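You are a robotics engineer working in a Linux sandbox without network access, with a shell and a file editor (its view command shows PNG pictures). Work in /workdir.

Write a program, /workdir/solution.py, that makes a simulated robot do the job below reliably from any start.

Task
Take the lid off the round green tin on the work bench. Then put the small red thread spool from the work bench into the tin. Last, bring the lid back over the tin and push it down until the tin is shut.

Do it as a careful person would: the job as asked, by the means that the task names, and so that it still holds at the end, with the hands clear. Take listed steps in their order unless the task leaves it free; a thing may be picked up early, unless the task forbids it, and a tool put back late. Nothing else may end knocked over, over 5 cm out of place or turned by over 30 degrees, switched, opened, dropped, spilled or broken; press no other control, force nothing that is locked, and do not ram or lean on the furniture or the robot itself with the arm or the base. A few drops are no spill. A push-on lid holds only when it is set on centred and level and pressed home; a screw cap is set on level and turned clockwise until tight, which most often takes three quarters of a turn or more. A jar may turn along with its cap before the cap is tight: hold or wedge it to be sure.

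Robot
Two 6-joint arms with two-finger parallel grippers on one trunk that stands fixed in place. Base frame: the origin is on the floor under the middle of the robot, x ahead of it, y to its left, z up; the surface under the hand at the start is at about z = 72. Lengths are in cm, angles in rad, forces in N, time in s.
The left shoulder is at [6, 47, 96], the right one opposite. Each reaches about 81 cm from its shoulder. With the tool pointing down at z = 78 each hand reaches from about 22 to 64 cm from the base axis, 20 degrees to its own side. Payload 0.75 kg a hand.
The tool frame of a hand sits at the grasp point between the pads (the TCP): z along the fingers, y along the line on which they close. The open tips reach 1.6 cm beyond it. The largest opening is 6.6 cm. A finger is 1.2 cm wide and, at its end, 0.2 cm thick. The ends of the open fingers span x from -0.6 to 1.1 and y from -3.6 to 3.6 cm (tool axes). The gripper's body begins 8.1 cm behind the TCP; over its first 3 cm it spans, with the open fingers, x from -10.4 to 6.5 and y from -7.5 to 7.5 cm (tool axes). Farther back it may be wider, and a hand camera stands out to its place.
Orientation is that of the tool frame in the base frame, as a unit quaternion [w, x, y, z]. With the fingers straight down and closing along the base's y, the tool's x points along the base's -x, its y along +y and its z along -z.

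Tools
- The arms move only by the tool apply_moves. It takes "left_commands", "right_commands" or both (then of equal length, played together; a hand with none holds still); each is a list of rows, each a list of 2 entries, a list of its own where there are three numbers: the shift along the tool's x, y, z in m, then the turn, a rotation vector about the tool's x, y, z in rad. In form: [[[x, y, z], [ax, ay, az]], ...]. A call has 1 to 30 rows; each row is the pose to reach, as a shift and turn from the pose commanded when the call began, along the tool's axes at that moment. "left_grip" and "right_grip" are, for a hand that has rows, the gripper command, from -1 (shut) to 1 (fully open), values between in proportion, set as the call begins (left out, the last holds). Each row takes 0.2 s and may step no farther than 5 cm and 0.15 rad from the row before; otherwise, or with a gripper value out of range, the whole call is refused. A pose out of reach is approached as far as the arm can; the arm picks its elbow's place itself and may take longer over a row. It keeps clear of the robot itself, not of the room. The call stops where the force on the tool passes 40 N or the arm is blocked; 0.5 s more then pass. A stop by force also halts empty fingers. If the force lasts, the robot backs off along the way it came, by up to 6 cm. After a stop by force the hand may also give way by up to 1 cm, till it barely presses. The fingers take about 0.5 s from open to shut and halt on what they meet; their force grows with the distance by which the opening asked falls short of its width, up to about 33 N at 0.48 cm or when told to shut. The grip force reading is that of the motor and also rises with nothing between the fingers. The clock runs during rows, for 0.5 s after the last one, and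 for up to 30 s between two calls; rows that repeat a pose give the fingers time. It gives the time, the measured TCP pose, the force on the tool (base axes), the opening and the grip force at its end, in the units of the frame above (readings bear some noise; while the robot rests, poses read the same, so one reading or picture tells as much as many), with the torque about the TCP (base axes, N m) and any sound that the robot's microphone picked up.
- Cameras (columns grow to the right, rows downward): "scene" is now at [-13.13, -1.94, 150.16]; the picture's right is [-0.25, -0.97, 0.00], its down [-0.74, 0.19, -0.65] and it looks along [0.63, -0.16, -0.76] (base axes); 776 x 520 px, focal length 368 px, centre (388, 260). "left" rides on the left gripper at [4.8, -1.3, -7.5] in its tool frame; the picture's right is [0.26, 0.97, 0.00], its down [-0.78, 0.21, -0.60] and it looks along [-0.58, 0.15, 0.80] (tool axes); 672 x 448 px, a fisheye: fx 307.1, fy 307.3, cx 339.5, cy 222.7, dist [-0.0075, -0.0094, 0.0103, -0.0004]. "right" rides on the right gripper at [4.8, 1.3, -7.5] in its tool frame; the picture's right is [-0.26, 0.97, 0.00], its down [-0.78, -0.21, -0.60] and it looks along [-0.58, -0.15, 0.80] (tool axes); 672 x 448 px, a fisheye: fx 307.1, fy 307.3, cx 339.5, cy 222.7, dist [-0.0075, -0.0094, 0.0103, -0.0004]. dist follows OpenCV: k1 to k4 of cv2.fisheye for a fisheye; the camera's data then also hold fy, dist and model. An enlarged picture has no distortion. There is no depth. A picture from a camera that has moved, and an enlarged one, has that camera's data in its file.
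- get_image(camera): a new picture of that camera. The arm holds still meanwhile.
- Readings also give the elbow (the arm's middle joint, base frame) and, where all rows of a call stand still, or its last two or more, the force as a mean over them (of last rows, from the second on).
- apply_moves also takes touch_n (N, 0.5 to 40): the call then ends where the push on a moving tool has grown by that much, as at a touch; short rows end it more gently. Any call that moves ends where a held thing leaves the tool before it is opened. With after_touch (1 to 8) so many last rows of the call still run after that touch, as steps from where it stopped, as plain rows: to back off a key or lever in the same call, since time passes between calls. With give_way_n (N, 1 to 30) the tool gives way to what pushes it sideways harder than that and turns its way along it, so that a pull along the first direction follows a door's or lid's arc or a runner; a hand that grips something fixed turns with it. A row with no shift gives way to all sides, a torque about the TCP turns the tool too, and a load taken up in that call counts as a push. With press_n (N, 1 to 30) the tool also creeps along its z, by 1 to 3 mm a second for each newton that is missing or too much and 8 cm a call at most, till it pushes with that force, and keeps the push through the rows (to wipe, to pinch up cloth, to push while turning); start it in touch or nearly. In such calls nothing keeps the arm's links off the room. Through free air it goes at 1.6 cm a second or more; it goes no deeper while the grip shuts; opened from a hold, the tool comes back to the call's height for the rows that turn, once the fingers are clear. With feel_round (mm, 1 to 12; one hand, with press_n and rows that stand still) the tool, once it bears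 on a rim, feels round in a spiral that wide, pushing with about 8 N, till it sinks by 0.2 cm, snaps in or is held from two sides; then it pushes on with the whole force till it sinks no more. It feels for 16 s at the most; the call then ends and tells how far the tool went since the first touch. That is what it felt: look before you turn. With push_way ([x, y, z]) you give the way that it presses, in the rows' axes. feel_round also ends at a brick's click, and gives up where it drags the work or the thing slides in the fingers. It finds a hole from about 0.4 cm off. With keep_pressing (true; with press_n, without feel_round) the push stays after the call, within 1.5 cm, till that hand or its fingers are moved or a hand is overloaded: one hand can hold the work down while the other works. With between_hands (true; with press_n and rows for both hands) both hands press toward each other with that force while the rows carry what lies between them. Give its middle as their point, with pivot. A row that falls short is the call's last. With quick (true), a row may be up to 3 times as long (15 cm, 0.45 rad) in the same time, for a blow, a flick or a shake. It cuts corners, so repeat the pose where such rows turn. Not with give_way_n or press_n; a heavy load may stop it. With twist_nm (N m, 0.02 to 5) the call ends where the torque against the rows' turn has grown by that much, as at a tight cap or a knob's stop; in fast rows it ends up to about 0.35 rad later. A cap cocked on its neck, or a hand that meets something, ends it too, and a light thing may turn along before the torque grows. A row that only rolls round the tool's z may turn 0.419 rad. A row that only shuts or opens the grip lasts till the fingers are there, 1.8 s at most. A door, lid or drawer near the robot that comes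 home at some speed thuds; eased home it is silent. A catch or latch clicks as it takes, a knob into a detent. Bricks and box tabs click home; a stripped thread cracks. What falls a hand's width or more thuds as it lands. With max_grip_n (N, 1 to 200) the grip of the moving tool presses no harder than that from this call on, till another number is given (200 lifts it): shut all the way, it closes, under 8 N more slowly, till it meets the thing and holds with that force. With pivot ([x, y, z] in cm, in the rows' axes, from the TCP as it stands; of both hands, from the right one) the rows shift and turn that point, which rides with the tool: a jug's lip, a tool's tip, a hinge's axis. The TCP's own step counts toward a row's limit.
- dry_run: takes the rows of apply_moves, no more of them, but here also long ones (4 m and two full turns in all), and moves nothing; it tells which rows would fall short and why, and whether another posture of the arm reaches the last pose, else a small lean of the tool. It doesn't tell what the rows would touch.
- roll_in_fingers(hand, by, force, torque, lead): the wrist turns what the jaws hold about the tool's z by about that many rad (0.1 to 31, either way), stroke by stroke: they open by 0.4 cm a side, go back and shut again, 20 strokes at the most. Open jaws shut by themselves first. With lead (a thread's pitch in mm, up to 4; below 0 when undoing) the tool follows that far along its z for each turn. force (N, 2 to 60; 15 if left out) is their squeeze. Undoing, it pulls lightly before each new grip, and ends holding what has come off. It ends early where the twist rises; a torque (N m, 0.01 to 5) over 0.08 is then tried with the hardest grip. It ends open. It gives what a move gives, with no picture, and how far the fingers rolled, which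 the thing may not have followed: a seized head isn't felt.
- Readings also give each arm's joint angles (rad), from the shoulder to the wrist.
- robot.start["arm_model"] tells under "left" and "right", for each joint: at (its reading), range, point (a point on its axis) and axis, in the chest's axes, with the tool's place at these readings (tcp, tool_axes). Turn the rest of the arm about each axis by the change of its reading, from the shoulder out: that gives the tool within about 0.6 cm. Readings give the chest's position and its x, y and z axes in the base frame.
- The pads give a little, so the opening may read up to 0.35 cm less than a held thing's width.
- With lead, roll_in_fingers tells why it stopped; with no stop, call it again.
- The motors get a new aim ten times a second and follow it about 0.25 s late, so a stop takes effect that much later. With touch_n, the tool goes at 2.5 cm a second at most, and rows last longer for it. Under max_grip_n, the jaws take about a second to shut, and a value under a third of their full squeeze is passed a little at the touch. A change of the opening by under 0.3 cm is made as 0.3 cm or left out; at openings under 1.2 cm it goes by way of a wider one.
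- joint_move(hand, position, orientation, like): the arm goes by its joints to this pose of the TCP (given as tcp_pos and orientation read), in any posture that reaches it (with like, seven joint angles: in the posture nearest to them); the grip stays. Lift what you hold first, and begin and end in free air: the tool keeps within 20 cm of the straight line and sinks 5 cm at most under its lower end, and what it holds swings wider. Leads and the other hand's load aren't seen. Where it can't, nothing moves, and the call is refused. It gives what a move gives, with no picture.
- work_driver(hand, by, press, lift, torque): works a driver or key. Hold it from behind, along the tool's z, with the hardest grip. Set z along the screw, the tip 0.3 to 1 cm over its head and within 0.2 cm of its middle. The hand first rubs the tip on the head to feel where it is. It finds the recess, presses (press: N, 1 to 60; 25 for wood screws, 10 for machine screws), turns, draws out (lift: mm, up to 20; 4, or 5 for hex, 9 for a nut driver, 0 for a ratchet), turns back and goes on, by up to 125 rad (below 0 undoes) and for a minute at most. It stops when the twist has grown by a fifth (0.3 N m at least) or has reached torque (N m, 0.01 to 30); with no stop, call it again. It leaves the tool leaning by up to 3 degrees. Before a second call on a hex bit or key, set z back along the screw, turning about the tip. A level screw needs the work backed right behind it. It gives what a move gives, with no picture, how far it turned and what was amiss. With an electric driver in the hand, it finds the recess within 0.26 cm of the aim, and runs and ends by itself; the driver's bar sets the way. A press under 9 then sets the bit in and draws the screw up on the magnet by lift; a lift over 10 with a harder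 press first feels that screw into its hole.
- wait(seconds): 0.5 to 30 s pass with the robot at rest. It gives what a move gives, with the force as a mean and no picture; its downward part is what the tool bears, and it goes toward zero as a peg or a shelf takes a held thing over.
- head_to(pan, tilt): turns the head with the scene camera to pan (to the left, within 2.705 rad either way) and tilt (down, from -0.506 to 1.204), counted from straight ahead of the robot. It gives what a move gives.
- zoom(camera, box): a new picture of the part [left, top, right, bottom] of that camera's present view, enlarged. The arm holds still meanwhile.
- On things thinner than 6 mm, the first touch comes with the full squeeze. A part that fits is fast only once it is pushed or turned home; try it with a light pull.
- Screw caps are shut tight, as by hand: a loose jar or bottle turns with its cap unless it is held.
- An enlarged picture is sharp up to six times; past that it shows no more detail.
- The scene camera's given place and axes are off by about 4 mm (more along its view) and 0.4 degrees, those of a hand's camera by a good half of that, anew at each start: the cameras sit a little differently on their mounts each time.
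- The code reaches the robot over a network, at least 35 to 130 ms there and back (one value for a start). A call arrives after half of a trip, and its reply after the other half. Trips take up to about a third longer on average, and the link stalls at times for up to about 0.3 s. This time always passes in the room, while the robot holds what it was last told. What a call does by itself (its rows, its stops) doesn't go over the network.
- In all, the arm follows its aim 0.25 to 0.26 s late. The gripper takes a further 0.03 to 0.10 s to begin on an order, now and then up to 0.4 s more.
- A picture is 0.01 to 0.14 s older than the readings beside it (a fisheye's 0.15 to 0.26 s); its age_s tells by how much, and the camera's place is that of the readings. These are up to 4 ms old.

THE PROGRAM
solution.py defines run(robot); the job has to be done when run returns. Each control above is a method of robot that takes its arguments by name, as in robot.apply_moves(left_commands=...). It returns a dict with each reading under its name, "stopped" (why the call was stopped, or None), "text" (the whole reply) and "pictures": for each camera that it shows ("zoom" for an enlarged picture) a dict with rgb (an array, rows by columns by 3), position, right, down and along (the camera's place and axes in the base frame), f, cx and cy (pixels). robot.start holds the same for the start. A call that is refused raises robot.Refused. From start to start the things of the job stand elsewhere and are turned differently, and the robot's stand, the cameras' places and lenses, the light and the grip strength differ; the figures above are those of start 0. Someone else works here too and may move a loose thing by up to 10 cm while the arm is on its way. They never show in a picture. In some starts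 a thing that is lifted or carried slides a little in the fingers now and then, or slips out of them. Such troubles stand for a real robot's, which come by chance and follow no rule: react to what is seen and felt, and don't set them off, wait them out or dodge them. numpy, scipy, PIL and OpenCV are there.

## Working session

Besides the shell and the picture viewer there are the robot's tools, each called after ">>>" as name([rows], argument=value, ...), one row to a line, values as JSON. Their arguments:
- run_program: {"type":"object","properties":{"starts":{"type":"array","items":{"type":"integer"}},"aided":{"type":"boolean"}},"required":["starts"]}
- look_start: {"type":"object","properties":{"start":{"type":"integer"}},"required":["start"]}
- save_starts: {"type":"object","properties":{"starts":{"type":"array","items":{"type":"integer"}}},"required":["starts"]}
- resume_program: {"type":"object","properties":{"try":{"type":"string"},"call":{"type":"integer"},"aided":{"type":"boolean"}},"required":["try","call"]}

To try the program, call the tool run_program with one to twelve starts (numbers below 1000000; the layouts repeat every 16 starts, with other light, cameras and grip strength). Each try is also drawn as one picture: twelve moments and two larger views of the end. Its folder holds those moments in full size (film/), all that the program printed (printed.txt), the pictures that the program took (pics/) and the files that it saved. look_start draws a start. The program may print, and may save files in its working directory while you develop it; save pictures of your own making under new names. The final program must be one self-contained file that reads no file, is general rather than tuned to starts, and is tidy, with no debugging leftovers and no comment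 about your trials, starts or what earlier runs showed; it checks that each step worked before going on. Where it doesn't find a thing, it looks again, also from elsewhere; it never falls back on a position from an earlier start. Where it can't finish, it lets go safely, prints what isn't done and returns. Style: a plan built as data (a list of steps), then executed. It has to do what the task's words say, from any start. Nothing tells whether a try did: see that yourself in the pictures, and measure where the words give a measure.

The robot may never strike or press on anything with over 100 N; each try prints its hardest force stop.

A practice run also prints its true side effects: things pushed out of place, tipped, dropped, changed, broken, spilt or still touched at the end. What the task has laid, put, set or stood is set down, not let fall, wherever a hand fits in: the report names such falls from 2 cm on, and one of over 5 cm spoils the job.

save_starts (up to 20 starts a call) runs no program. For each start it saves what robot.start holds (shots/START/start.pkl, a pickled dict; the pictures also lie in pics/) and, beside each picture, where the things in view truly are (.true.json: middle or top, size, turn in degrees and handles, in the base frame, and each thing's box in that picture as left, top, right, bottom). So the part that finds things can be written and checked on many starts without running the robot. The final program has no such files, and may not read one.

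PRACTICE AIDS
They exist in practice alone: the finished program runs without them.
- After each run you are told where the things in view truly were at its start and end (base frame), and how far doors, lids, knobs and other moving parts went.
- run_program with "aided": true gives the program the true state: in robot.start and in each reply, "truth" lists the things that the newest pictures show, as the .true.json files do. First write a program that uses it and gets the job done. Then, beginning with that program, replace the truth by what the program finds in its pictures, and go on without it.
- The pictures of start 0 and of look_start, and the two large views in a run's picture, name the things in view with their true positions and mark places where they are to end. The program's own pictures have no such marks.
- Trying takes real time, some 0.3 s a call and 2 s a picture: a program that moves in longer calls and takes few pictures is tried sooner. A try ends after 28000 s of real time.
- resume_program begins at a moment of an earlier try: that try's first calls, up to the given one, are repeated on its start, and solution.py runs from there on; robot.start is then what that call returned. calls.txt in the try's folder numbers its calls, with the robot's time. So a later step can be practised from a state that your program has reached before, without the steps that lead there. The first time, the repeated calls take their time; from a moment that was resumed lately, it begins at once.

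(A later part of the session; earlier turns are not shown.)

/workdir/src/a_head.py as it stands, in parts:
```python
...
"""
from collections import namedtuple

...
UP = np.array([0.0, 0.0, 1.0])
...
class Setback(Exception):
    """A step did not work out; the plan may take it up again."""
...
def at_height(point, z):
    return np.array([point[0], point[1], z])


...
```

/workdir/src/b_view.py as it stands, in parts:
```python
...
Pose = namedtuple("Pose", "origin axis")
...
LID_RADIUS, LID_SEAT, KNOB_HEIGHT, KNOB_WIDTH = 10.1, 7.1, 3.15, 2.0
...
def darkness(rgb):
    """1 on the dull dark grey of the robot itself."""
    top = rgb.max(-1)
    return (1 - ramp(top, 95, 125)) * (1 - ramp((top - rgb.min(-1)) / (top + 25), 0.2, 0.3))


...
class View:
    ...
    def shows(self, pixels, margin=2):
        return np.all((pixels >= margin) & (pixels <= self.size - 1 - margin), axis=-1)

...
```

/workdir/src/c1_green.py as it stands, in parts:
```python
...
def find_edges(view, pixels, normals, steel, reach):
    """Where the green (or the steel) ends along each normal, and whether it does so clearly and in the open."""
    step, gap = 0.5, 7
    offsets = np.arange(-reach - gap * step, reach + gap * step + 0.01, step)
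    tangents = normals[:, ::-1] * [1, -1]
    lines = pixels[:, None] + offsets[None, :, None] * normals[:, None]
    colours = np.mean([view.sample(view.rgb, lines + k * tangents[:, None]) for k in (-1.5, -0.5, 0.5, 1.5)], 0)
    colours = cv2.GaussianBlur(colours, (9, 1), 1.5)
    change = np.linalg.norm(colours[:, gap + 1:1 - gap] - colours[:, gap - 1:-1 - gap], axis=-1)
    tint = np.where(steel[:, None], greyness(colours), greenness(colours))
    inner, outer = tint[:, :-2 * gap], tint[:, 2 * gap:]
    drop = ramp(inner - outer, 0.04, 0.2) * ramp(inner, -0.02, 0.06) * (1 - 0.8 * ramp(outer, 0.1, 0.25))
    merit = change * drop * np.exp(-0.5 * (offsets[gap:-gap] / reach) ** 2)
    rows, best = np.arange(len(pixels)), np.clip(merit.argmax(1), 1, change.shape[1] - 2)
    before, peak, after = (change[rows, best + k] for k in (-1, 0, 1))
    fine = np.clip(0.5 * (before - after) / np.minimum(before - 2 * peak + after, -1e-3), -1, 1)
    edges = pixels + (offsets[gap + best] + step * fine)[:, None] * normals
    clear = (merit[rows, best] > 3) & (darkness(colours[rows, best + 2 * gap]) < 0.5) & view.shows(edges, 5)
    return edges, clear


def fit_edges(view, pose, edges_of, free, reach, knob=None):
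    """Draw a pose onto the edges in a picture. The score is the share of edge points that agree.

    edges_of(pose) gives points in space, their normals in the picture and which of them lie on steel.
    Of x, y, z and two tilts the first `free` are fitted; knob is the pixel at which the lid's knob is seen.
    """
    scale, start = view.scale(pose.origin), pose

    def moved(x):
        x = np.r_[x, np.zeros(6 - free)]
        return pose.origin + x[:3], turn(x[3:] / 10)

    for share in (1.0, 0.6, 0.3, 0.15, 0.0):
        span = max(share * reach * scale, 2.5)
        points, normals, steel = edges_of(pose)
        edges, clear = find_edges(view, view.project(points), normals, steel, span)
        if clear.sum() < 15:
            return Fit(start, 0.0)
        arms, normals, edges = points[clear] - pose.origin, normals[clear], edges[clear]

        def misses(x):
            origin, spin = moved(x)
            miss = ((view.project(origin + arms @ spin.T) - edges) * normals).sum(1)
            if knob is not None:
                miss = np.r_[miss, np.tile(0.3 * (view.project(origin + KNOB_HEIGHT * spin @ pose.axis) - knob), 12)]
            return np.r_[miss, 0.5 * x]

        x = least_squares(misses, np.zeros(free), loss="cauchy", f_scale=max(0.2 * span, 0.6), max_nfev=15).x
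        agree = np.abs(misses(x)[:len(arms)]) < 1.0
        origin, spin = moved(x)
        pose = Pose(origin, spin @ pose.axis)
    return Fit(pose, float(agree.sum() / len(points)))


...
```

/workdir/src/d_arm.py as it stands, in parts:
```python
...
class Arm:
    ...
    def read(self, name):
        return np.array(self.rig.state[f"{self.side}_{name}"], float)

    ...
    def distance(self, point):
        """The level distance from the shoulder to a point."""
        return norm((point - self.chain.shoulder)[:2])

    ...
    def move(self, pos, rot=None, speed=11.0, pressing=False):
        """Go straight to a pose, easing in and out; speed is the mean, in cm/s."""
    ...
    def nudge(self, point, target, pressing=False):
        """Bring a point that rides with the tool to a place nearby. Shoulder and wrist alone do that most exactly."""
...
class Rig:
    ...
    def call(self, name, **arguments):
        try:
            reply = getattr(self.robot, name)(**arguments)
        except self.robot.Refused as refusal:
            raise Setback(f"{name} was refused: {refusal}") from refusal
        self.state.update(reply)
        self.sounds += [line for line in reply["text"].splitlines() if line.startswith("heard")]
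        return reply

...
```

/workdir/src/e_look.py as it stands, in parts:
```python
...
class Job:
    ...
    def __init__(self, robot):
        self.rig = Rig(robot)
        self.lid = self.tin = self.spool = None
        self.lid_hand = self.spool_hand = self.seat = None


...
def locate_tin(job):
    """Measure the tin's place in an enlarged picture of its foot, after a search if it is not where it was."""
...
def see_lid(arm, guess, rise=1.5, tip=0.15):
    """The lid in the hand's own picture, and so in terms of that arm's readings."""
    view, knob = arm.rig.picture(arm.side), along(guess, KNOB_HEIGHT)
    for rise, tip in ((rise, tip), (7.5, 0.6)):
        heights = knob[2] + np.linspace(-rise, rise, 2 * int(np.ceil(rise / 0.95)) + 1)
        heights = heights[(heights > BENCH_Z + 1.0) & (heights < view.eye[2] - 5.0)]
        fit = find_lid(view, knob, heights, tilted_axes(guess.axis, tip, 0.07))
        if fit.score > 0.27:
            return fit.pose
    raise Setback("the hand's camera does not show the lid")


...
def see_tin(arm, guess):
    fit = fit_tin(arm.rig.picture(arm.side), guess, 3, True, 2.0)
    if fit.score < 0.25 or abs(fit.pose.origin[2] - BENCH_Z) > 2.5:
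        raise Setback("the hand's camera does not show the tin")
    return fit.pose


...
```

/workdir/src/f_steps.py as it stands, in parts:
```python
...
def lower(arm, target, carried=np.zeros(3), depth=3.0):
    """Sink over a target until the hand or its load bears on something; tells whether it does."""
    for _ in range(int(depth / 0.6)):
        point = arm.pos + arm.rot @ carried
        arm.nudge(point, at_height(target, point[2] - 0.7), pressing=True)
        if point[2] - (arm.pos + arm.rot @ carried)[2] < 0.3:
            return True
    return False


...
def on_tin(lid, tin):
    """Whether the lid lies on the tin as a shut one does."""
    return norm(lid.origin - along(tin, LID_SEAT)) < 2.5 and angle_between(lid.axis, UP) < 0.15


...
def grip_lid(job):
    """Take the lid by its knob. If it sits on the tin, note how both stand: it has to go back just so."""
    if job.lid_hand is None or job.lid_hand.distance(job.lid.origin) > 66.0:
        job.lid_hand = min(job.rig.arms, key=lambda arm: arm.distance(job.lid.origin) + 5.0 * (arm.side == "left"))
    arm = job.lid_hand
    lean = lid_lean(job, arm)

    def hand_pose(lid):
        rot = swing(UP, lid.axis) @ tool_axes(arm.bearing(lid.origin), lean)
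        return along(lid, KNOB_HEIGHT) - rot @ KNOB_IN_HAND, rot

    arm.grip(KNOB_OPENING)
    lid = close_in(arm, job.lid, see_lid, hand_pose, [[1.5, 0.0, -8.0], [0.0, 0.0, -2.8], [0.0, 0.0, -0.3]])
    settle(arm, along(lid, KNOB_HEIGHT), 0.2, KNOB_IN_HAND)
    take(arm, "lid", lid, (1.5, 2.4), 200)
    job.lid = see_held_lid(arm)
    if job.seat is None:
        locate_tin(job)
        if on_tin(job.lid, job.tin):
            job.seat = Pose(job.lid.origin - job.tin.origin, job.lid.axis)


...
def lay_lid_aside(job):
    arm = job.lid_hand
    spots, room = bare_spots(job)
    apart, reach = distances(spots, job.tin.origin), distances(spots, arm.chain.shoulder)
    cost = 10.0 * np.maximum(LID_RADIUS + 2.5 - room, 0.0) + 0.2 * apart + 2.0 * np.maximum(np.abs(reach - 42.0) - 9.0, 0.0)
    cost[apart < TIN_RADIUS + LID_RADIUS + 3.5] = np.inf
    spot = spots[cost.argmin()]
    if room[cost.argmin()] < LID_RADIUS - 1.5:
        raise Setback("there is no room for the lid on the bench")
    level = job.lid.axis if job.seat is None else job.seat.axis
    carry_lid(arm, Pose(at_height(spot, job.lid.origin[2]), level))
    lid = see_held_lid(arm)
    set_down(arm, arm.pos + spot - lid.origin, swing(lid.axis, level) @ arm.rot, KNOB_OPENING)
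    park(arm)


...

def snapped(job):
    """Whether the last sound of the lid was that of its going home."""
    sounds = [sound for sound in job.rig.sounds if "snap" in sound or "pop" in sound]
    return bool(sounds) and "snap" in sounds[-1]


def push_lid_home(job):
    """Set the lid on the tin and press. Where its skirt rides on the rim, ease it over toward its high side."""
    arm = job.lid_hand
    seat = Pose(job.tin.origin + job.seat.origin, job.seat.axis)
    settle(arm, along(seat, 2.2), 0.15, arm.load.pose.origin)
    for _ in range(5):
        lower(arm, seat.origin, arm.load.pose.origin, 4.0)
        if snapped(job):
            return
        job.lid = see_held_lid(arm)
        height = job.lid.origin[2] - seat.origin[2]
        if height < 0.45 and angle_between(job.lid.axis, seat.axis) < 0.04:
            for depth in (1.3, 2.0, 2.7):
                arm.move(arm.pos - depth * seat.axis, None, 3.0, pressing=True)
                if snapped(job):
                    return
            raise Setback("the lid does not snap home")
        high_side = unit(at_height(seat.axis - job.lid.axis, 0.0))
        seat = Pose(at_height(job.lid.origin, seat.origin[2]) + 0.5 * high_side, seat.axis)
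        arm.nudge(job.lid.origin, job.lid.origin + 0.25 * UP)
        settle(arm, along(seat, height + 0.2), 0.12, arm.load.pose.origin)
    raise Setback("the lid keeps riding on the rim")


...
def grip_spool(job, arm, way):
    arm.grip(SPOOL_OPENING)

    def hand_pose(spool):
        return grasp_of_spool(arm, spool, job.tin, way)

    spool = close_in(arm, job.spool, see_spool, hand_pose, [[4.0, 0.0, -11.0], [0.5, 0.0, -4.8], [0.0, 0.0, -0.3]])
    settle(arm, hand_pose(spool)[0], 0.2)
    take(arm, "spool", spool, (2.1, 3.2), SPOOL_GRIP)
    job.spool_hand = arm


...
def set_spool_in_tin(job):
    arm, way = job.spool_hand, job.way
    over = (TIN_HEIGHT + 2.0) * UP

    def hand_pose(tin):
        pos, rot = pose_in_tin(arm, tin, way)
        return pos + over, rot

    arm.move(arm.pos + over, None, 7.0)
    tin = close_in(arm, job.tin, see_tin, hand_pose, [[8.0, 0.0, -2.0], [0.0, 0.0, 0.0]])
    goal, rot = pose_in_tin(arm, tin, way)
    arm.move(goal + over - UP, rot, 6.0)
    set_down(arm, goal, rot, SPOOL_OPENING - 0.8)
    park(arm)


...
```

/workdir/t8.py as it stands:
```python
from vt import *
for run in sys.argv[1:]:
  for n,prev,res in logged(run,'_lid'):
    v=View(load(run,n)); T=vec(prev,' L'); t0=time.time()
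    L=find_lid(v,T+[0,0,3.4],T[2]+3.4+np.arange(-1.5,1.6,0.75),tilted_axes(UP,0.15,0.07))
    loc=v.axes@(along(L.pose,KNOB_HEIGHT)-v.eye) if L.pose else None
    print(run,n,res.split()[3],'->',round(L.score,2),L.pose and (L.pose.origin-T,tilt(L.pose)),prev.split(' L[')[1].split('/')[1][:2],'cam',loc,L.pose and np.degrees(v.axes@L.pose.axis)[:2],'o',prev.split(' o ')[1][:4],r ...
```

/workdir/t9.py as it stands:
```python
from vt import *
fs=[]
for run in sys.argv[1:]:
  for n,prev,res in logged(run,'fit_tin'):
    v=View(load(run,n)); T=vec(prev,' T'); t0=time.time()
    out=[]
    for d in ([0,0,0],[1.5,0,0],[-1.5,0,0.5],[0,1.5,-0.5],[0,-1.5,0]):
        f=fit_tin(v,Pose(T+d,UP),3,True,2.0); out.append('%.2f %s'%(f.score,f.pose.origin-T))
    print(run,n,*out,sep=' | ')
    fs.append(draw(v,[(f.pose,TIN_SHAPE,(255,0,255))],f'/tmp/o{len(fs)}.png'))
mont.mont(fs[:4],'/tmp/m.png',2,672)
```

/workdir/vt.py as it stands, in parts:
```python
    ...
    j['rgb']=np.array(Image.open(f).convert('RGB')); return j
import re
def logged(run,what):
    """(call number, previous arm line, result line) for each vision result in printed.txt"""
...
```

View /tmp/m.png

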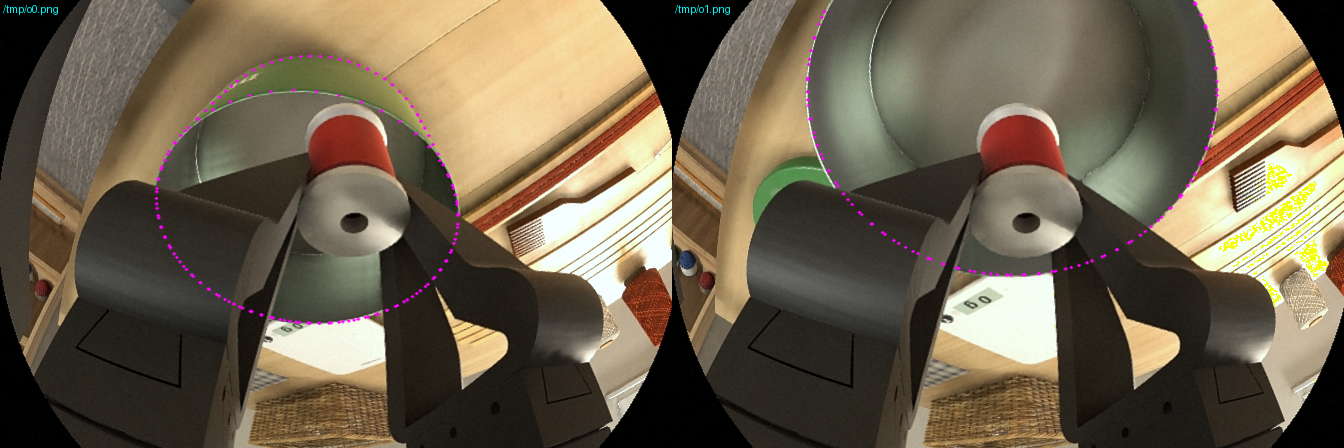

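```bash
cd /workdir && python3 - <<'E'
def sub(p,pairs):
    s=open(p).read()
    for a,b in pairs:
        assert a in s,(p,a); s=s.replace(a,b)
    open(p,'w').write(s)
sub('src/c1_green.py',[
('''    """Where the green (or the steel) ends along each normal, and whether it does so clearly and in the open."""''',
 '''    """Where the green (or the steel) ends along each normal, whether that is in open view, and whether it is clear."""'''),
('''    clear = (merit[rows, best] > 3) & (darkness(colours[rows, best + 2 * gap]) < 0.5) & view.shows(edges, 5)
    return edges, clear''','''    in_view = (darkness(colours[rows, best + 2 * gap]) < 0.5) & view.shows(edges, 5)
    return edges, in_view, in_view & (merit[rows, best] > 3)'''),
("edges, clear = find_edges(","edges, in_view, clear = find_edges("),
("float(agree.sum() / len(points))","float(agree.sum() / max(in_view.sum(), 0.35 * len(points)))"),
("The score is the share of edge points that agree.","The score is the share of edge points in view that agree."),
])
sub('src/e_look.py',[
("self.lid_hand = self.spool_hand = self.seat = None","self.lid_hand = self.spool_hand = self.way = None\n        self.seat = Pose(LID_SEAT * UP, UP)"),
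("if fit.score > 0.27:","if fit.score > 0.42:"),
("if fit.score < 0.25 or","if fit.score < 0.35 or"),
])
sub('src/f_steps.py',[
('''    for _ in range(int(depth / 0.6)):
        point = arm.pos + arm.rot @ carried
        arm.nudge(point, at_height(target, point[2] - 0.7), pressing=True)
        if point[2] - (arm.pos + arm.rot @ carried)[2] < 0.3:
''','''    step = 0.013 * arm.distance(target)
    for _ in range(int(depth / step) + 1):
        point = arm.pos + arm.rot @ carried
        arm.nudge(point, at_height(target, point[2] - step), pressing=True)
        sunk = (point[2] - (arm.pos + arm.rot @ carried)[2]) / step
        if sunk < 0.3 or sunk < 0.7 and arm.read("contact_force")[2] > 10.0:
'''),
('''    if job.lid_hand is None or job.lid_hand.distance(job.lid.origin) > 66.0:
''','''    untouched = last_sound(job) != "pop" and on_tin(job.lid, job.tin)
    if untouched or job.lid_hand is None:
'''),
('''    if job.seat is None:
        locate_tin(job)
        if on_tin(job.lid, job.tin):
            job.seat = Pose(job.lid.origin - job.tin.origin, job.lid.axis)
''','''    if untouched:
        locate_tin(job)
        job.seat = Pose(job.lid.origin - job.tin.origin, job.lid.axis)
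'''),
("    level = job.lid.axis if job.seat is None else job.seat.axis\n","    level = job.seat.axis\n"),
('''def snapped(job):
    """Whether the last sound of the lid was that of its going home."""
    sounds = [sound for sound in job.rig.sounds if "snap" in sound or "pop" in sound]
    return bool(sounds) and "snap" in sounds[-1]
''','''def last_sound(job):
    """What the lid was last heard to do: it comes off with a pop and goes home with a snap."""
    return next((word for word in reversed(job.rig.sounds) if word in ("pop", "snap")), None)


def snapped(job):
    return last_sound(job) == "snap"
'''),
('''            for depth in (1.3, 2.0, 2.7):
                arm.move(arm.pos - depth * seat.axis, None, 3.0, pressing=True)
                if snapped(job):
                    return
            raise Setback("the lid does not snap home")
''','''            for depth in (1.2, 1.8, 2.4, 3.0):
                arm.move(arm.pos - depth * seat.axis, None, 3.0, pressing=True)
                if snapped(job) or arm.read("contact_force")[2] > 31.0:
                    break
            return
'''),
("(2.1, 3.2)","(1.6, 3.2)"),
("    arm.move(goal + over - UP, rot, 6.0)\n",""),
])
sub('src/d_arm.py',[
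('''[line for line in reply["text"].splitlines() if line.startswith("heard")]''','''re.findall(r"\\w+", " ".join(re.findall(r"^heard.*", reply["text"], re.MULTILINE)))'''),
])
sub('src/a_head.py',[("from collections import namedtuple","import re\nfrom collections import namedtuple")])
E
./build.sh x_dbg.py; python3 t8.py 010_start0 010_start1 | awk '{print $3,$5}' | sort -k2 -n | head -12 | tr '\n' ';'; python3 t9.py 010_start0;  python3 t5.py | awk '{print $2}' | sort -n | tr '\n' ' '
```

```text
1255 solution.py
0.0 0.67;0.0 0.67;0.0 0.69;0.13 0.72;0.0 0.75;0.17 0.75;0.15 0.76;0.15 0.76;0.32 0.77;0.31 0.79;0.28 0.8;0.0 0.81;010_start0 | 183 | 0.49 [-0.13  0.04  0.06] | 0.49 [-0.13  0.04  0.06] | 0.49 [-0.13  0.04  0.06] | 0.49 [-0.13  0.04  0.06] | 0.49 [-0.13  0.04  0.06]
010_start0 | 185 | 0.57 [-0.5   0.07  0.05] | 0.59 [-0.49  0.07  0.04] | 0.57 [-0.5   0.07  0.05] | 0.58 [-0.5   0.07  0.04] | 0.59 [-0.5   0.07  0.04]
0.0 0.55 0.56 0.57 0.57 0.57 0.58 0.58 0.58 0.58 0.58 0.58 0.6 0.6 0.61 0.61 0.62 0.62 0.62 0.62 0.62 0.63 0.64 0.64 0.64 0.65 0.65 0.65 0.65 0.66 0.66 0.66 0.7 0.72 0.73 0.75 
```

>>> run_program(starts=[1,2,3,4], aided=true)

```text
start 1: the program ran to its end; ended at 593 s after 412 calls; force stops 0; side effects: spool red on the floor; picture: runs/011_start1/film.png
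truly, at the start (base frame, cm): biscuit tin middle [46.4, -10.2, 76.2], turned -83.0 degrees; thread spool middle [46.2, 10.1, 74.1], turned 159.0 degrees; lid middle [46.4, -10.2, 80.8], turned -83.0 degrees
truly, at the end (base frame, cm): biscuit tin middle [46.2, -10.5, 76.2], turned -83.0 degrees; thread spool middle [29.8, 9.7, 1.4], turned 28.0 degrees; lid middle [41.9, -34.1, 73.7], turned -106.0 degrees
truly, parts that move: kitchen scale tare button slides from 0 (shut) to 2 (open) mm: -0 at the start, -0 to -0 on the way, -0 at the end; top left pedestal drawer slides from 0 (shut) to 425 (open) mm: 0 at the start, 0 to 0 on the way, 0 at the end; top right pedestal drawer slides from 0 (shut) to 425 (open) mm: 0 at the start, 0 to 0 on the way, 0 at the end; second right pedestal drawer slides from 0 (shut) to 425 (open) mm: 0 at the start, 0 to 0 on the way, 0 at the end; second left pedestal drawer slides from 0 (shut) to 425 (open) mm: 0 at the start, 0 to 0 on the way, 0 at the end
4  10   2] o 5.18  L[ 41.9  -34.1   72.02]/0 T[ 46.2 -10.5  72. ]/0 S[29.8  9.7  1.4]/90
  * find_spool hand 0.08 [59.86 41.61 70.14] tilt [ -8.65 -11.54] 0.8s
    398 move l t 568.3 p [ 47.16  16.03 100.4 ] e [ 0.16  0.03 -0.6 ] F [-18  13  -8] ld [ 3  8  3 -2 -2 -3] o 5.18  L[ 41.9  -34.1   72.02]/0 T[ 46.2 -10.5  72. ]/0 S[29.8  9.7  1.4]/90
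    400 move l t 571.6 p [ 29.83  38.04 105.17] e [-0.17  0.05  0.17] F [12 -6  4] ld [  4 -12   2  -4  10   3] o 5.18  L[ 41.9  -34.1   72.02]/0 T[ 46.2 -10.5  72. ]/0 S[29.8  9.7  1.4]/90
  * find_spool hand 0.08 [ 26.3  -44.26  75.51] tilt [45.55 34.7 ] 0.8s
    401 move l t 573.8 p [ 36.07  33.93 100.81] e [ 0.07 -0.07 -0.19] F [-10   6  -4] ld [ 3 15 -4 -4 -8  0] o 5.18  L[ 41.9  -34.1   72.02]/0 T[ 46.2 -10.5  72. ]/0 S[29.8  9.7  1.4]/90
    403 move l t 575.2 p [ 29.89  38.03 105.04] e [-0.11  0.04  0.04] F [ 3 -3 -8] ld [ -2 -15  -8   2  10   1] o 5.18  L[ 41.9  -34.1   72.02]/0 T[ 46.2 -10.5  72. ]/0 S[29.8  9.7  1.4]/90
  * find_spool hand 0.0 None 0.0s
    404 move r t 579.0 p [ 36.19  -5.99 100.15] e [ 0.19  0.01 -0.85] F [-13 -18  -6] ld [ 3  8 -1  0  4 -6] o 5.18  L[ 41.9  -34.1   72.02]/0 T[ 46.2 -10.5  72. ]/0 S[29.8  9.7  1.4]/90
    406 move r t 582.7 p [ 29.84 -38.11 105.08] e [-0.16 -0.1   0.08] F [12  5  4] ld [  1 -12   1  -7  10   2] o 5.18  L[ 41.9  -34.1   72.02]/0 T[ 46.2 -10.5  72. ]/0 S[29.8  9.7  1.4]/90
  * find_spool hand 0.02 [58.   39.33 68.82] tilt [-50.71  26.39] 0.4s
    407 move r t 586.2 p [ 47.09 -16.22 100.27] e [ 0.09 -0.22 -0.73] F [-16 -13  -8] ld [ 5 11 -4 -4  1 -3] o 5.18  L[ 41.9  -34.1   72.02]/0 T[ 46.2 -10.5  72. ]/0 S[29.8  9.7  1.4]/90
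    409 move r t 589.5 p [ 29.94 -37.84 105.2 ] e [-0.06  0.17  0.2 ] F [12  5  3] ld [ -1 -15   6  -3   9  -4] o 5.18  L[ 41.9  -34.1   72.02]/0 T[ 46.2 -10.5  72. ]/0 S[29.8  9.7  1.4]/90
  * find_spool hand 0.28 [62.76 -5.98 70.49] tilt [56.12 -3.05] 0.3s
    410 move r t 591.1 p [ 35.94 -34.05 100.63] e [-0.06 -0.05 -0.37] F [-10  -5  -3] ld [ 5 18 -8 -5 -3  4] o 5.18  L[ 41.9  -34.1   72.02]/0 T[ 46.2 -10.5  72. ]/0 S[29.8  9.7  1.4]/90
    412 move r t 592.5 p [ 29.92 -38.13 105.07] e [-0.08 -0.12  0.07] F [ 0  2 -8] ld [ -1 -15  -8  -2  10   1] o 5.18  L[ 41.9  -34.1   72.02]/0 T[ 46.2 -10.5  72. ]/0 S[29.8  9.7  1.4]/90
  * find_spool hand 0.01 [ 29.23 -19.35  73.35] tilt [-1.52 57.28] 0.2s
Checking on the step to put the spool into the tin: the spool is nowhere to be seen.
Not done: put the spool into the tin; shut the tin.

start 2: the program ran to its end; ended at 169 s after 131 calls; force stops 0; side effects: none; picture: runs/011_start2/film.png
truly, at the start (base frame, cm): biscuit tin middle [39.5, -7.6, 76.2], turned -94.0 degrees; thread spool middle [27.9, 10.6, 74.1], turned -32.0 degrees; lid middle [39.5, -7.6, 80.8], turned -94.0 degrees; long wound shuttle middle [55.5, 14.4, 72.7], turned -92.0 degrees; weaving comb middle [63.4, 11.1, 72.5], turned -101.0 degrees
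truly, at the end (base frame, cm): biscuit tin middle [39.3, -7.4, 76.2], turned -94.0 degrees; thread spool middle [37.2, -4.2, 74.5], turned -33.0 degrees; kitchen scale tare button middle [52.3, -32.0, 73.9], slid to -0.0 (shut 0.0, open 0.2); lid middle [39.3, -7.4, 80.8], turned -93.0 degrees
truly, parts that move: kitchen scale tare button slides from 0 (shut) to 2 (open) mm: -0 at the start, -0 to -0 on the way, -0 at the end; top left pedestal drawer slides from 0 (shut) to 425 (open) mm: 0 at the start, 0 to 0 on the way, 0 at the end
 20  0 -1  2  2] o 1.94  L[39.5  -7.3  79.92]/4 T[39.2 -7.5 72. ]/0 S[37.1 -4.3 74.5]/0
    116 nudge r t 150.3 p [40.24 -7.43 83.77] e [0.1  0.2  0.56] F [-13 -13   4] ld [ 0 28  0 -1  3  2] o 1.94  L[39.4  -7.3  79.82]/4 T[39.2 -7.5 72. ]/0 S[37.1 -4.3 74.5]/0
  * find_lid hand 0.87 [39.74 -7.7  80.12] tilt [3.4  4.49] 0.3s
    118 nudge r t 152.0 p [40.23 -7.5  83.91] e [-0.02 -0.09 -0.11] F [-3 -4 -9] ld [  0 -21   3   0   3   0] o 1.94  L[39.4  -7.4  79.92]/5 T[39.2 -7.5 72. ]/0 S[37.1 -4.3 74.5]/0
    119 nudge r t 153.3 p [39.99 -7.53 83.9 ] e [ 0.09  0.13 -0.06] F [ 0 -1 -2] ld [ 0  0  0  5 10  1] o 1.94  L[39.2  -7.4  79.92]/5 T[39.2 -7.5 72. ]/0 S[37.  -4.3 74.5]/0
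    120 nudge r t 154.5 p [39.95 -7.64 83.92] e [ 0.04  0.01 -0.04] F [-3 -4 -4] ld [0 0 0 0 6 0] o 1.94  L[39.1  -7.5  79.92]/5 T[39.1 -7.6 72. ]/0 S[36.9 -4.4 74.5]/0
    121 nudge r t 155.8 p [39.94 -7.62 83.42] e [0.03 0.06 0.17] F [-1  0  6] ld [  0  20   5   0 -10   0] o 1.94  L[39.2  -7.5  79.42]/2 T[39.1 -7.6 72.1]/0 S[37.  -4.4 74.6]/0
    122 nudge r t 157.0 p [40.   -7.56 83.19] e [0.11 0.12 0.43] F [-16 -19   4] ld [ 0 30 -4 -1 -4  0] o 1.94  L[39.2  -7.4  79.22]/0 T[39.2 -7.5 72. ]/0 S[37.1 -4.3 74.5]/0
    123 nudge r t 158.2 p [40.01 -7.55 83.19] e [0.1  0.11 0.67] F [-7 -6  9] ld [  0  27   7   0 -16  -1] o 1.94  L[39.2  -7.4  79.22]/0 T[39.2 -7.5 72. ]/0 S[37.1 -4.3 74.5]/0
  * find_lid hand 0.88 [39.74 -7.55 79.55] tilt [1.2  2.04] 0.3s
    125 move r t 159.8 p [40.03 -7.51 83.07] e [0.04 0.1  1.08] F [ 5  5 19] ld [  0  36  13   0 -22   0] o 1.94  heard: snap L[39.3  -7.4  79.12]/0 T[39.3 -7.4 72. ]/0 S[37.1 -4.2 74.5]/0
== release_lid
    126 relax r t 161.1 p [40.02 -7.51 83.06] F [7 6 2] ld [0 0 0 0 0 0] o 1.94  L[39.3  -7.4  79.12]/0 T[39.3 -7.4 72. ]/0 S[37.2 -4.2 74.5]/0
    127 grip r t 162.7 p [40.   -7.49 83.06] F [-1 -3 -2] ld [0 0 0 0 0 0] o 4.66  L[39.3  -7.4  79.12]/0 T[39.3 -7.4 72. ]/0 S[37.2 -4.2 74.5]/0
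    128 move r t 164.1 p [39.98 -7.55 88.92] e [-0.02 -0.06 -0.08] F [-1  0 -8] ld [  1 -19  -8   0   8   0] o 4.66  L[39.3  -7.4  79.12]/0 T[39.3 -7.4 72. ]/0 S[37.2 -4.2 74.5]/0
    129 move r t 168.1 p [ 29.83 -38.16 105.34] e [-0.19 -0.15  0.36] F [11  5  5] ld [ 6 -7  2 -7 10  7] o 4.66  L[39.3  -7.4  79.12]/0 T[39.3 -7.4 72. ]/0 S[37.2 -4.2 74.5]/0
== tin_is_shut
  * find_lid scene 0.57 [39.11 -7.32 79.1 ] tilt [0. 0.] 0.1s
  * fit_tin scene 0.94 [39.15 -7.4  72.  ] tilt [0. 0.] 0.0s
== -> True
Done: the spool is in the tin and the tin is shut.

start 3: the program ran to its end; ended at 131 s after 105 calls; force stops 0; side effects: none; picture: runs/011_start3/film.png
truly, at the start (base frame, cm): biscuit tin middle [43.5, -0.8, 76.2], turned -84.0 degrees; thread spool middle [45.8, 16.1, 74.1], turned 55.0 degrees; lid middle [43.5, -0.8, 80.8], turned -84.0 degrees; long wound shuttle middle [55.3, 23.6, 72.7], turned -82.0 degrees; weaving comb middle [63.7, 21.9, 72.5], turned -91.0 degrees; kitchen scale tare button middle [60.4, -22.6, 73.9], slid to -0.0 (shut 0.0, open 0.2); pick-up stick middle [70.7, 26.8, 72.2], turned -86.0 degrees; kitchen scale middle [68.3, -16.1, 72.9], turned -84.0 degrees; threading hook middle [60.5, 44.3, 72.4], turned -72.0 degrees
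truly, at the end (base frame, cm): biscuit tin middle [43.5, -0.1, 76.2], turned -84.0 degrees; thread spool middle [42.6, 0.2, 74.5], turned 42.0 degrees; long wound shuttle middle [55.3, 23.6, 72.7], turned -82.0 degrees
truly, parts that move: kitchen scale tare button slides from 0 (shut) to 2 (open) mm: -0 at the start, -0 to -0 on the way, -0 at the end; top left pedestal drawer slides from 0 (shut) to 425 (open) mm: 0 at the start, 0 to 0 on the way, 0 at the end; second left pedestal drawer slides from 0 (shut) to 425 (open) mm: 0 at the start, 0 to 0 on the way, 0 at the end; top right pedestal drawer slides from 0 (shut) to 425 (open) mm: 0 at the start, 0 to 0 on the way, 0 at the end; second right pedestal drawer slides from 0 (shut) to 425 (open) mm: 0 at the start, 0 to 0 on the way, 0 at the end
79.42]/2 T[43.3 -1.1 72. ]/0 S[42.4 -0.8 74.5]/0
  * find_lid hand 0.82 [43.23 -1.82 79.67] tilt [ 1.14 -2.28] 0.3s
    91 nudge r t 111.9 p [43.79 -1.5  83.84] e [-0.01 -0.09 -0.23] F [13 16 -7] ld [  0 -21   1  -2   6   1] o 2.01  L[43.3  -1.4  79.52]/2 T[43.2 -1.3 72. ]/0 S[42.3 -1.  74.5]/0
    92 nudge r t 113.0 p [43.82 -1.41 83.92] e [ 0.29 -0.29 -0.09] F [ 4  3 -6] ld [  4 -20   0   6  -7   1] o 2.01  L[43.3  -1.2  79.52]/3 T[43.2 -1.3 72. ]/0 S[42.3 -1.  74.5]/0
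    93 nudge r t 114.2 p [43.84 -1.29 83.95] e [ 0.28 -0.12 -0.06] F [ 3  1 -2] ld [ 2 -1  0  7  2  2] o 2.01  L[43.3  -1.1  79.62]/3 T[43.2 -1.1 72. ]/0 S[42.3 -0.8 74.5]/0
    94 nudge r t 115.4 p [43.65 -1.36 83.93] e [ 0.03 -0.18 -0.07] F [ 0 -4 -4] ld [ 1 -1  0  6  5  1] o 2.01  L[43.1  -1.2  79.52]/3 T[43.1 -1.1 72. ]/0 S[42.2 -0.8 74.5]/0
    95 nudge r t 116.5 p [43.7  -1.22 84.01] e [0.07 0.   0.01] F [ 5  4 -1] ld [ 0  0  2  5 -8 -2] o 2.01  L[43.1  -1.   79.62]/3 T[43.1 -1.  72. ]/0 S[42.2 -0.7 74.5]/0
    96 nudge r t 117.7 p [43.72 -1.   83.79] e [0.08 0.26 0.54] F [1 0 6] ld [ 0 27  0  3 -1  0] o 2.01  L[43.1  -0.8  79.42]/2 T[43.1 -0.9 72.1]/0 S[42.2 -0.6 74.6]/0
  * find_lid hand 0.0 None 0.0s
  * find_lid hand 0.79 [42.86 -1.42 79.68] tilt [ 1.16 -0.74] 0.5s
    98 move r t 119.5 p [43.84 -0.77 83.54] e [0.11 0.22 0.95] F [ 4  2 11] ld [ -2  32  13   3 -15  -5] o 2.01  L[43.2  -0.6  79.22]/0 T[43.2 -0.6 72. ]/0 S[42.3 -0.4 74.5]/0
    99 move r t 120.8 p [44.09 -0.36 83.42] e [0.24 0.4  1.68] F [-2 -5 15] ld [  0  44  13   3 -11  -2] o 2.01  heard: snap L[43.5  -0.2  79.12]/0 T[43.5 -0.2 72. ]/0 S[42.6  0.1 74.5]/0
== release_lid
    100 relax r t 122.0 p [44.09 -0.32 83.4 ] F [14 13  1] ld [ 0  0 -1 -1  1  0] o 2.01  L[43.5  -0.1  79.12]/0 T[43.5 -0.1 72. ]/0 S[42.6  0.2 74.5]/0
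    101 grip r t 124.4 p [44.03 -0.28 83.41] F [3 3 2] ld [ 0  0 -1 -1  1  0] o 4.59  L[43.5  -0.1  79.12]/0 T[43.5 -0.1 72. ]/0 S[42.6  0.2 74.5]/0
    102 move r t 125.8 p [43.91 -0.24 89.01] e [-0.12  0.04  0.01] F [ 3  4 -8] ld [ -1 -18  -8  -4   8   3] o 4.59  L[43.5  -0.1  79.12]/0 T[43.5 -0.1 72. ]/0 S[42.6  0.2 74.5]/0
    103 move r t 130.4 p [ 29.82 -38.28 105.37] e [-0.19 -0.26  0.37] F [11  4  5] ld [ 4 -7  1 -7 10  7] o 4.59  L[43.5  -0.1  79.12]/0 T[43.5 -0.1 72. ]/0 S[42.6  0.2 74.5]/0
== tin_is_shut
  * find_lid scene 0.67 [43.15 -0.4  79.1 ] tilt [0. 0.] 0.1s
  * fit_tin scene 0.89 [43.08 -0.44 72.  ] tilt [0. 0.] 0.0s
== -> True
Done: the spool is in the tin and the tin is shut.

start 4: the program ran to its end; ended at 132 s after 102 calls; force stops 0; side effects: none; picture: runs/011_start4/film.png
truly, at the start (base frame, cm): biscuit tin middle [40.8, -3.4, 76.2], turned -85.0 degrees; thread spool middle [38.0, 33.0, 74.1], turned 18.0 degrees; lid middle [40.8, -3.4, 80.8], turned -85.0 degrees; kitchen scale tare button middle [57.1, -25.7, 73.9], slid to -0.0 (shut 0.0, open 0.2); long wound shuttle middle [53.4, 20.7, 72.7], turned -84.0 degrees; kitchen scale middle [65.2, -19.5, 72.9], turned -85.0 degrees; weaving comb middle [61.8, 18.7, 72.5], turned -92.0 degrees
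truly, at the end (base frame, cm): biscuit tin middle [40.7, -3.2, 76.2], turned -86.0 degrees; thread spool middle [40.4, -2.1, 74.5], turned -13.0 degrees; kitchen scale tare button middle [57.1, -25.7, 73.9], slid to -0.0 (shut 0.0, open 0.2); long wound shuttle middle [53.4, 20.7, 72.7], turned -84.0 degrees; threading hook middle [59.3, 41.1, 72.4], turned -73.0 degrees; lid middle [40.7, -3.2, 80.8], turned -86.0 degrees
truly, parts that move: kitchen scale tare button slides from 0 (shut) to 2 (open) mm: -0 at the start, -0 to -0 on the way, -0 at the end; top left pedestal drawer slides from 0 (shut) to 425 (open) mm: 0 at the start, 0 to 0 on the way, 0 at the end; top right pedestal drawer slides from 0 (shut) to 425 (open) mm: 0 at the start, 0 to 0 on the way, 0 at the end; second right pedestal drawer slides from 0 (shut) to 425 (open) mm: 0 at the start, 0 to 0 on the way, 0 at the end
.7  -3.4  79.72]/4 T[40.6 -3.5 72. ]/0 S[40.3 -2.3 74.5]/0
    87 nudge r t 113.9 p [41.26 -2.39 83.73] e [0.08 0.13 0.54] F [-19 -22   9] ld [ 0 28  2 -1 -9  0] o 1.99  L[40.7  -3.4  79.62]/3 T[40.6 -3.5 72. ]/0 S[40.3 -2.3 74.5]/0
  * find_lid hand 0.96 [40.61 -2.77 79.75] tilt [ 3.61 -0.12] 0.3s
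    89 nudge r t 115.5 p [41.24 -2.49 83.74] e [-0.03 -0.13 -0.24] F [ 3  3 -7] ld [  0 -21   1   1   5   0] o 1.99  L[40.7  -3.5  79.62]/3 T[40.6 -3.5 72. ]/0 S[40.3 -2.3 74.5]/0
    90 nudge r t 116.7 p [40.91 -2.71 83.7 ] e [-0.01 -0.11 -0.21] F [ 0  0 -8] ld [  0 -21   0   6   6   0] o 1.99  L[40.3  -3.7  79.62]/3 T[40.3 -3.7 72. ]/0 S[40.  -2.5 74.5]/0
    91 nudge r t 117.9 p [40.89 -2.69 83.7 ] e [-0.04 -0.08 -0.21] F [-4 -4 -9] ld [  0 -21   0   4  -1   0] o 1.99  L[40.3  -3.7  79.62]/3 T[40.3 -3.7 72. ]/0 S[40.  -2.5 74.5]/0
    92 nudge r t 119.1 p [40.92 -2.61 83.72] e [ 0.01  0.01 -0.19] F [10 11 -7] ld [  0 -21   0   0   1   0] o 1.99  L[40.3  -3.6  79.62]/2 T[40.3 -3.7 72. ]/0 S[40.  -2.5 74.5]/0
    93 nudge r t 120.2 p [40.86 -2.69 83.72] e [-0.07 -0.08 -0.19] F [ 4  4 -8] ld [  0 -21   0   0   7   0] o 1.99  L[40.3  -3.7  79.62]/3 T[40.3 -3.7 72. ]/0 S[40.  -2.5 74.5]/0
    94 nudge r t 121.5 p [41.04 -2.48 83.57] e [0.16 0.14 0.56] F [-10 -13   6] ld [ 0 29  0  3 -6  0] o 1.99  L[40.5  -3.4  79.42]/2 T[40.4 -3.5 72. ]/0 S[40.1 -2.4 74.5]/0
  * find_lid hand 0.94 [40.3  -2.84 79.6 ] tilt [ 2.67 -1.31] 0.3s
    96 move r t 123.1 p [41.21 -2.3  83.26] e [0.18 0.14 0.89] F [-8 -6  8] ld [  1  28  16   0 -18  -3] o 1.99  heard: snap L[40.7  -3.2  79.12]/0 T[40.6 -3.2 72. ]/0 S[40.3 -2.1 74.5]/0
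== release_lid
    97 relax r t 124.3 p [41.23 -2.29 83.28] F [-4 -5 -4] ld [ 0  1 -1  1  1  0] o 1.99  L[40.7  -3.2  79.12]/0 T[40.7 -3.2 72. ]/0 S[40.4 -2.1 74.5]/0
    98 grip r t 125.9 p [41.22 -2.29 83.28] F [-8 -9 -6] ld [ 0  1 -1  1  1  0] o 4.6  L[40.7  -3.2  79.12]/0 T[40.7 -3.2 72. ]/0 S[40.4 -2.1 74.5]/0
    99 move r t 127.3 p [41.27 -2.35 89.22] e [ 0.05 -0.06  0.22] F [-2 -3 -9] ld [  0 -17  -5  -4   5   4] o 4.6  L[40.7  -3.2  79.12]/0 T[40.7 -3.2 72. ]/0 S[40.4 -2.1 74.5]/0
    100 move r t 131.7 p [ 29.93 -38.46 105.19] e [-0.08 -0.46  0.2 ] F [11  4  3] ld [ 6 -6 -2 -7 10  7] o 4.6  L[40.7  -3.2  79.12]/0 T[40.7 -3.2 72. ]/0 S[40.4 -2.1 74.5]/0
== tin_is_shut
  * find_lid scene 0.58 [40.67 -3.36 79.1 ] tilt [0. 0.] 0.1s
  * fit_tin scene 0.91 [40.66 -3.38 72.  ] tilt [0. 0.] 0.0s
== -> True
Done: the spool is in the tin and the tin is shut.
```

```bash
cd /workdir && sed -n '/== pick_up_spool/,$p' runs/011_start1/printed.txt | head -48 | cut -c1-250 | sed 's/ L\[[^]]*\]\/[0-9]*//; s/ T\[[^]]*\]\/[0-9]*//; s/ ld \[[^]]*\]//'; sed -n '/== bring_lid/,/== release/p' runs/011_start3/printed.txt | head -16| cut -c1-200
```

```text
== pick_up_spool
  * fit_tin scene 0.98 [ 46.11 -11.21  72.  ] tilt [0. 0.] 0.0s
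  * find_spool scene 0.7 [46.26  9.41 74.15] tilt [-0.32 -0.01] 0.2s
  way left None
  way right WayIn(lean=np.float64(0.1), height=3.1, short=np.float64(0.0))
    39 grip l t 44.0 p [ 29.92  38.32 105.18] F [10 -2  5] o 5.21  S[46.2 10.1 74.1]/0
    40 move l t 47.8 p [42.84 12.72 84.89] e [ 0.01  0.1  -0.75] F [-12  12   3] o 5.21  S[46.2 10.1 74.1]/0
  * fit_spool hand 0.72 [45.97  9.83 73.88] tilt [0.23 3.16] 0.0s
    42 move l t 49.7 p [45.45 10.25 79.29] e [-0.08  0.01 -0.26] F [-13  14   4] o 5.21  S[46.2 10.1 74.1]/0
  * fit_spool hand 0.71 [46.22 10.02 73.68] tilt [1.   3.37] 0.0s
    44 move l t 51.1 p [46.26  9.87 74.55] e [-0.21  0.09 -0.38] F [-14  13   6] o 5.21  S[46.2 10.1 74.1]/0
  * fit_spool hand 0.75 [46.37 10.23 73.51] tilt [0.95 2.93] 0.1s
    46 nudge l t 52.4 p [46.83  9.81 74.61] e [ 0.18 -0.16  0.15] F [-2  2  4] o 5.21  S[46.2 10.1 74.1]/0
    47 nudge l t 53.6 p [46.49 10.09 74.23] e [-0.16  0.12 -0.23] F [-9  9  4] o 5.21  S[46.2 10.1 74.1]/0
    48 nudge l t 54.7 p [46.66  9.97 74.26] e [ 0.01 -0.   -0.2 ] F [ 6 -7 -7] o 5.21  S[46.2 10.1 74.1]/0
    49 nudge l t 55.9 p [46.5  10.11 74.22] e [-0.15  0.14 -0.24] F [10 -9 -8] o 5.21  S[46.2 10.1 74.1]/0
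    50 grip l t 58.8 p [46.5  10.15 74.44] F [ 0 -1  0] o 1.9  S[46.3 10.1 74.2]/3
    51 move l t 61.0 p [46.28 10.25 85.11] e [-0.22  0.1  -0.49] F [-1  0 -9] o 1.9  S[46.2 10.3 84.9]/3
    52 move l t 64.0 p [28.01 -0.31 85.73] e [ 0.01 -0.31  0.13] F [ 1  1 -9] o 1.9  S[28.1 -0.2 85.5]/4
    53 move l t 66.3 p [28.18  0.04 75.65] e [0.18 0.04 0.01] F [-1 -1  5] o 1.9  S[28.1  0.  75.5]/4
    54 nudge l t 67.5 p [28.06  0.24 74.79] e [ 0.06  0.24 -0.19] F [-7 16  5] o 1.9  S[28.   0.2 74.6]/3
    55 nudge l t 68.6 p [28.08  0.06 74.3 ] e [0.08 0.06 0.18] F [-7 10  9] o 1.9  S[28.   0.1 74.1]/3
    56 nudge l t 69.8 p [28.17 -0.14 74.3 ] e [ 0.17 -0.14  0.67] F [-7 15 14] o 1.9  S[28.  -0.1 74.1]/3
    57 relax l t 70.9 p [28.19 -0.2  74.32] F [-1  1  2] o 1.9  S[28.  -0.2 74.1]/3
    58 grip l t 72.5 p [28.23 -0.18 74.32] F [ 3 -8 -1] o 5.18  S[27.3 -0.3 73.6]/24
    59 move l t 75.0 p [28.24  0.11 88.74] e [ 0.01  0.29 -0.26] F [ -1   1 -10] o 5.18  heard: thud S[29.8  9.7  1.4]/90
    60 move l t 79.4 p [ 29.82  38.41 104.86] e [-0.18  0.42 -0.14] F [ 2 -1 -7] o 5.18  S[29.8  9.7  1.4]/90
  * find_spool scene 0.18 [56.12 27.8  74.15] tilt [-0.31 -0.08] 0.5s
  * find_spool scene 0.09 [59.7  40.47 74.15] tilt [-0.33 -0.14] 0.5s
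  * find_spool scene 0.1 [59.34 -2.34 73.4 ] tilt [33.36 46.58] 0.2s
    72 move l t 90.6 p [ 36.21   5.98 100.68] e [ 0.21 -0.02 -0.32] F [-12  15  -6] o 5.18  S[29.8  9.7  1.4]/90
    74 move l t 94.2 p [ 29.9   38.09 104.99] e [-0.1   0.1  -0.01] F [12 -5  4] o 5.18  S[29.8  9.7  1.4]/90
  * find_spool hand 0.08 [59.31 42.04 70.2 ] tilt [ -8.48 -11.72] 0.7s
    75 move l t 98.1 p [ 47.11  16.2  100.14] e [ 0.11  0.2  -0.86] F [-17  15  -8] o 5.18  S[29.8  9.7  1.4]/90
    77 move l t 101.3 p [ 29.79  37.9  105.  ] e [-0.21 -0.09  0.  ] F [11 -5  4] o 5.18  S[29.8  9.7  1.4]/90
  * find_spool hand 0.04 [ 30.91 -40.31  75.96] tilt [15.06 51.07] 0.8s
    78 move l t 103.5 p [ 36.09  34.21 100.65] e [ 0.09  0.21 -0.35] F [-10   5  -2] o 5.18  S[29.8  9.7  1.4]/90
    80 move l t 104.9 p [ 29.84  37.84 105.27] e [-0.16 -0.15  0.27] F [ 0 -2 -8] o 5.18  S[29.8  9.7  1.4]/90
  * find_spool hand 0.01 [56.51 26.63 72.76] tilt [16.16 54.88] 0.2s
    81 move r t 108.9 p [ 36.12  -6.09 100.65] e [ 0.12 -0.09 -0.35] F [-12 -18  -8] o 4.58  S[29.8  9.7  1.4]/90
    83 move r t 112.5 p [ 29.85 -37.99 105.18] e [-0.15  0.02  0.18] F [12  6  5] o 4.58  S[29.8  9.7  1.4]/90
  * find_spool hand 0.02 [59.48 29.98 69.18] tilt [-44.92  35.55] 0.6s
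    84 move r t 116.2 p [ 47.07 -16.11 100.3 ] e [ 0.07 -0.11 -0.7 ] F [-16 -14  -7] o 4.58  S[29.8  9.7  1.4]/90
    86 move r t 119.5 p [ 29.8  -37.95 105.17] e [-0.2   0.06  0.17] F [10  5  3] o 4.58  S[29.8  9.7  1.4]/90
  * find_spool hand 0.44 [60.86 -1.77 71.82] tilt [46.64 32.22] 0.2s
    87 grip r t 121.5 p [ 29.7  -38.   105.13] F [12  6  5] o 5.18  S[29.8  9.7  1.4]/90
    87 move r t 121.5 p [ 29.7  -38.   105.13] e [-27.29 -33.56  21.06] F [12  6  5] o 5.18  S[29.8  9.7  1.4]/90
Trying to put the spool into the tin: the right hand cannot reach that far.
== bring_lid_over_tin
    77 move r t 100.1 p [44.55 -2.58 86.39] e [ 0.01 -0.2  -0.59] F [-16 -18  -2] ld [ 3 12  0  7  1 -7] o 2.01  L[44.   -2.3  82.12]/5 T[43.3 -1.1 72. ]/0 S[42.4 -0.8 74.5]/0
  * find_lid hand 0.83 [44.   -2.61 82.45] tilt [ 3.22 -3.46] 0.2s
  * fit_tin scene 0.93 [42.89 -1.44 72.  ] tilt [0. 0.] 0.0s
    80 move r t 101.6 p [43.53 -1.79 86.43] e [ 0.11  0.03 -0.5 ] F [18 20 -3] ld [  4 -26   8  -5  -1   4] o 2.01  L[43.1  -1.6  82.02]/3 T[43.3 -1.1 72. ]/0 S[42.4 -0.8 74.5]/0
  * find_lid hand 0.81 [43.12 -2.23 82.45] tilt [-0.71 -1.08] 0.4s
  * fit_tin scene 0.87 [42.89 -1.45 72.  ] tilt [0. 0.] 0.0s
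== push_lid_home
    83 nudge r t 103.4 p [43.56 -1.52 85.71] e [0.01 0.14 0.15] F [-2 -2  3] ld [ 0 20  0  3 -5 -1] o 2.01  L[43.1  -1.3  81.32]/4 T[43.3 -1.1 72. ]/0 S[42.4 -0.8 74.5]/0
    84 nudge r t 104.6 p [43.49 -1.73 85.45] e [-0.07 -0.12 -0.1 ] F [ -8 -10   0] ld [ 0 18  0 -4  5  1] o 2.01  L[43.   -1.6  81.02]/3 T[43.3 -1.1 72. ]/0 S[42.4 -0.8 74.5]/0
    85 nudge r t 105.7 p [43.6  -1.63 85.59] e [ 0.05 -0.01  0.04] F [-4 -3 -2] ld [ 0 -1  2  2 -9  0] o 2.01  L[43.1  -1.5  81.22]/3 T[43.3 -1.1 72. ]/0 S[42.4 -0.8 74.5]/0
    86 nudge r t 106.9 p [43.71 -1.42 84.97] e [0.15 0.22 0.13] F [-1 -1  3] ld [ 2 21  0  2  4  0] o 2.01  L[43.2  -1.2  80.62]/4 T[43.3 -1.1 72. ]/0 S[42.4 -0.8 74.5]/0
    87 nudge r t 108.1 p [43.63 -1.61 84.41] e [ 0.04 -0.02  0.21] F [3 3 4] ld [ 0 24  0 -1  5  1] o 2.01  L[43.2  -1.4  80.02]/6 T[43.3 -1.1 72. ]/0 S[42.4 -0.8 74.5]/0
    88 nudge r t 109.2 p [43.79 -1.49 84.04] e [0.21 0.11 0.39] F [-12 -15   3] ld [ 2 22  3  7 -8  0] o 2.01  L[43.3  -1.3  79.62]/4 T[43.3 -1.1 72. ]/0 S[42.4 -0.8 74.5]/0
    89 nudge r t 110.4 p [43.78 -1.42 83.82] e [0.19 0.2  0.54] F [-1 -1  6] ld [ 0 29  0  7  7 -1] o 2.01  L[43.3  -1.2  79.42]/2 T[43.3 -1.1 72. ]/0 S[42.4 -0.8 74.5]/0
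  * find_lid hand 0.82 [43.23 -1.82 79.67] tilt [ 1.14 -2.28] 0.3s
```

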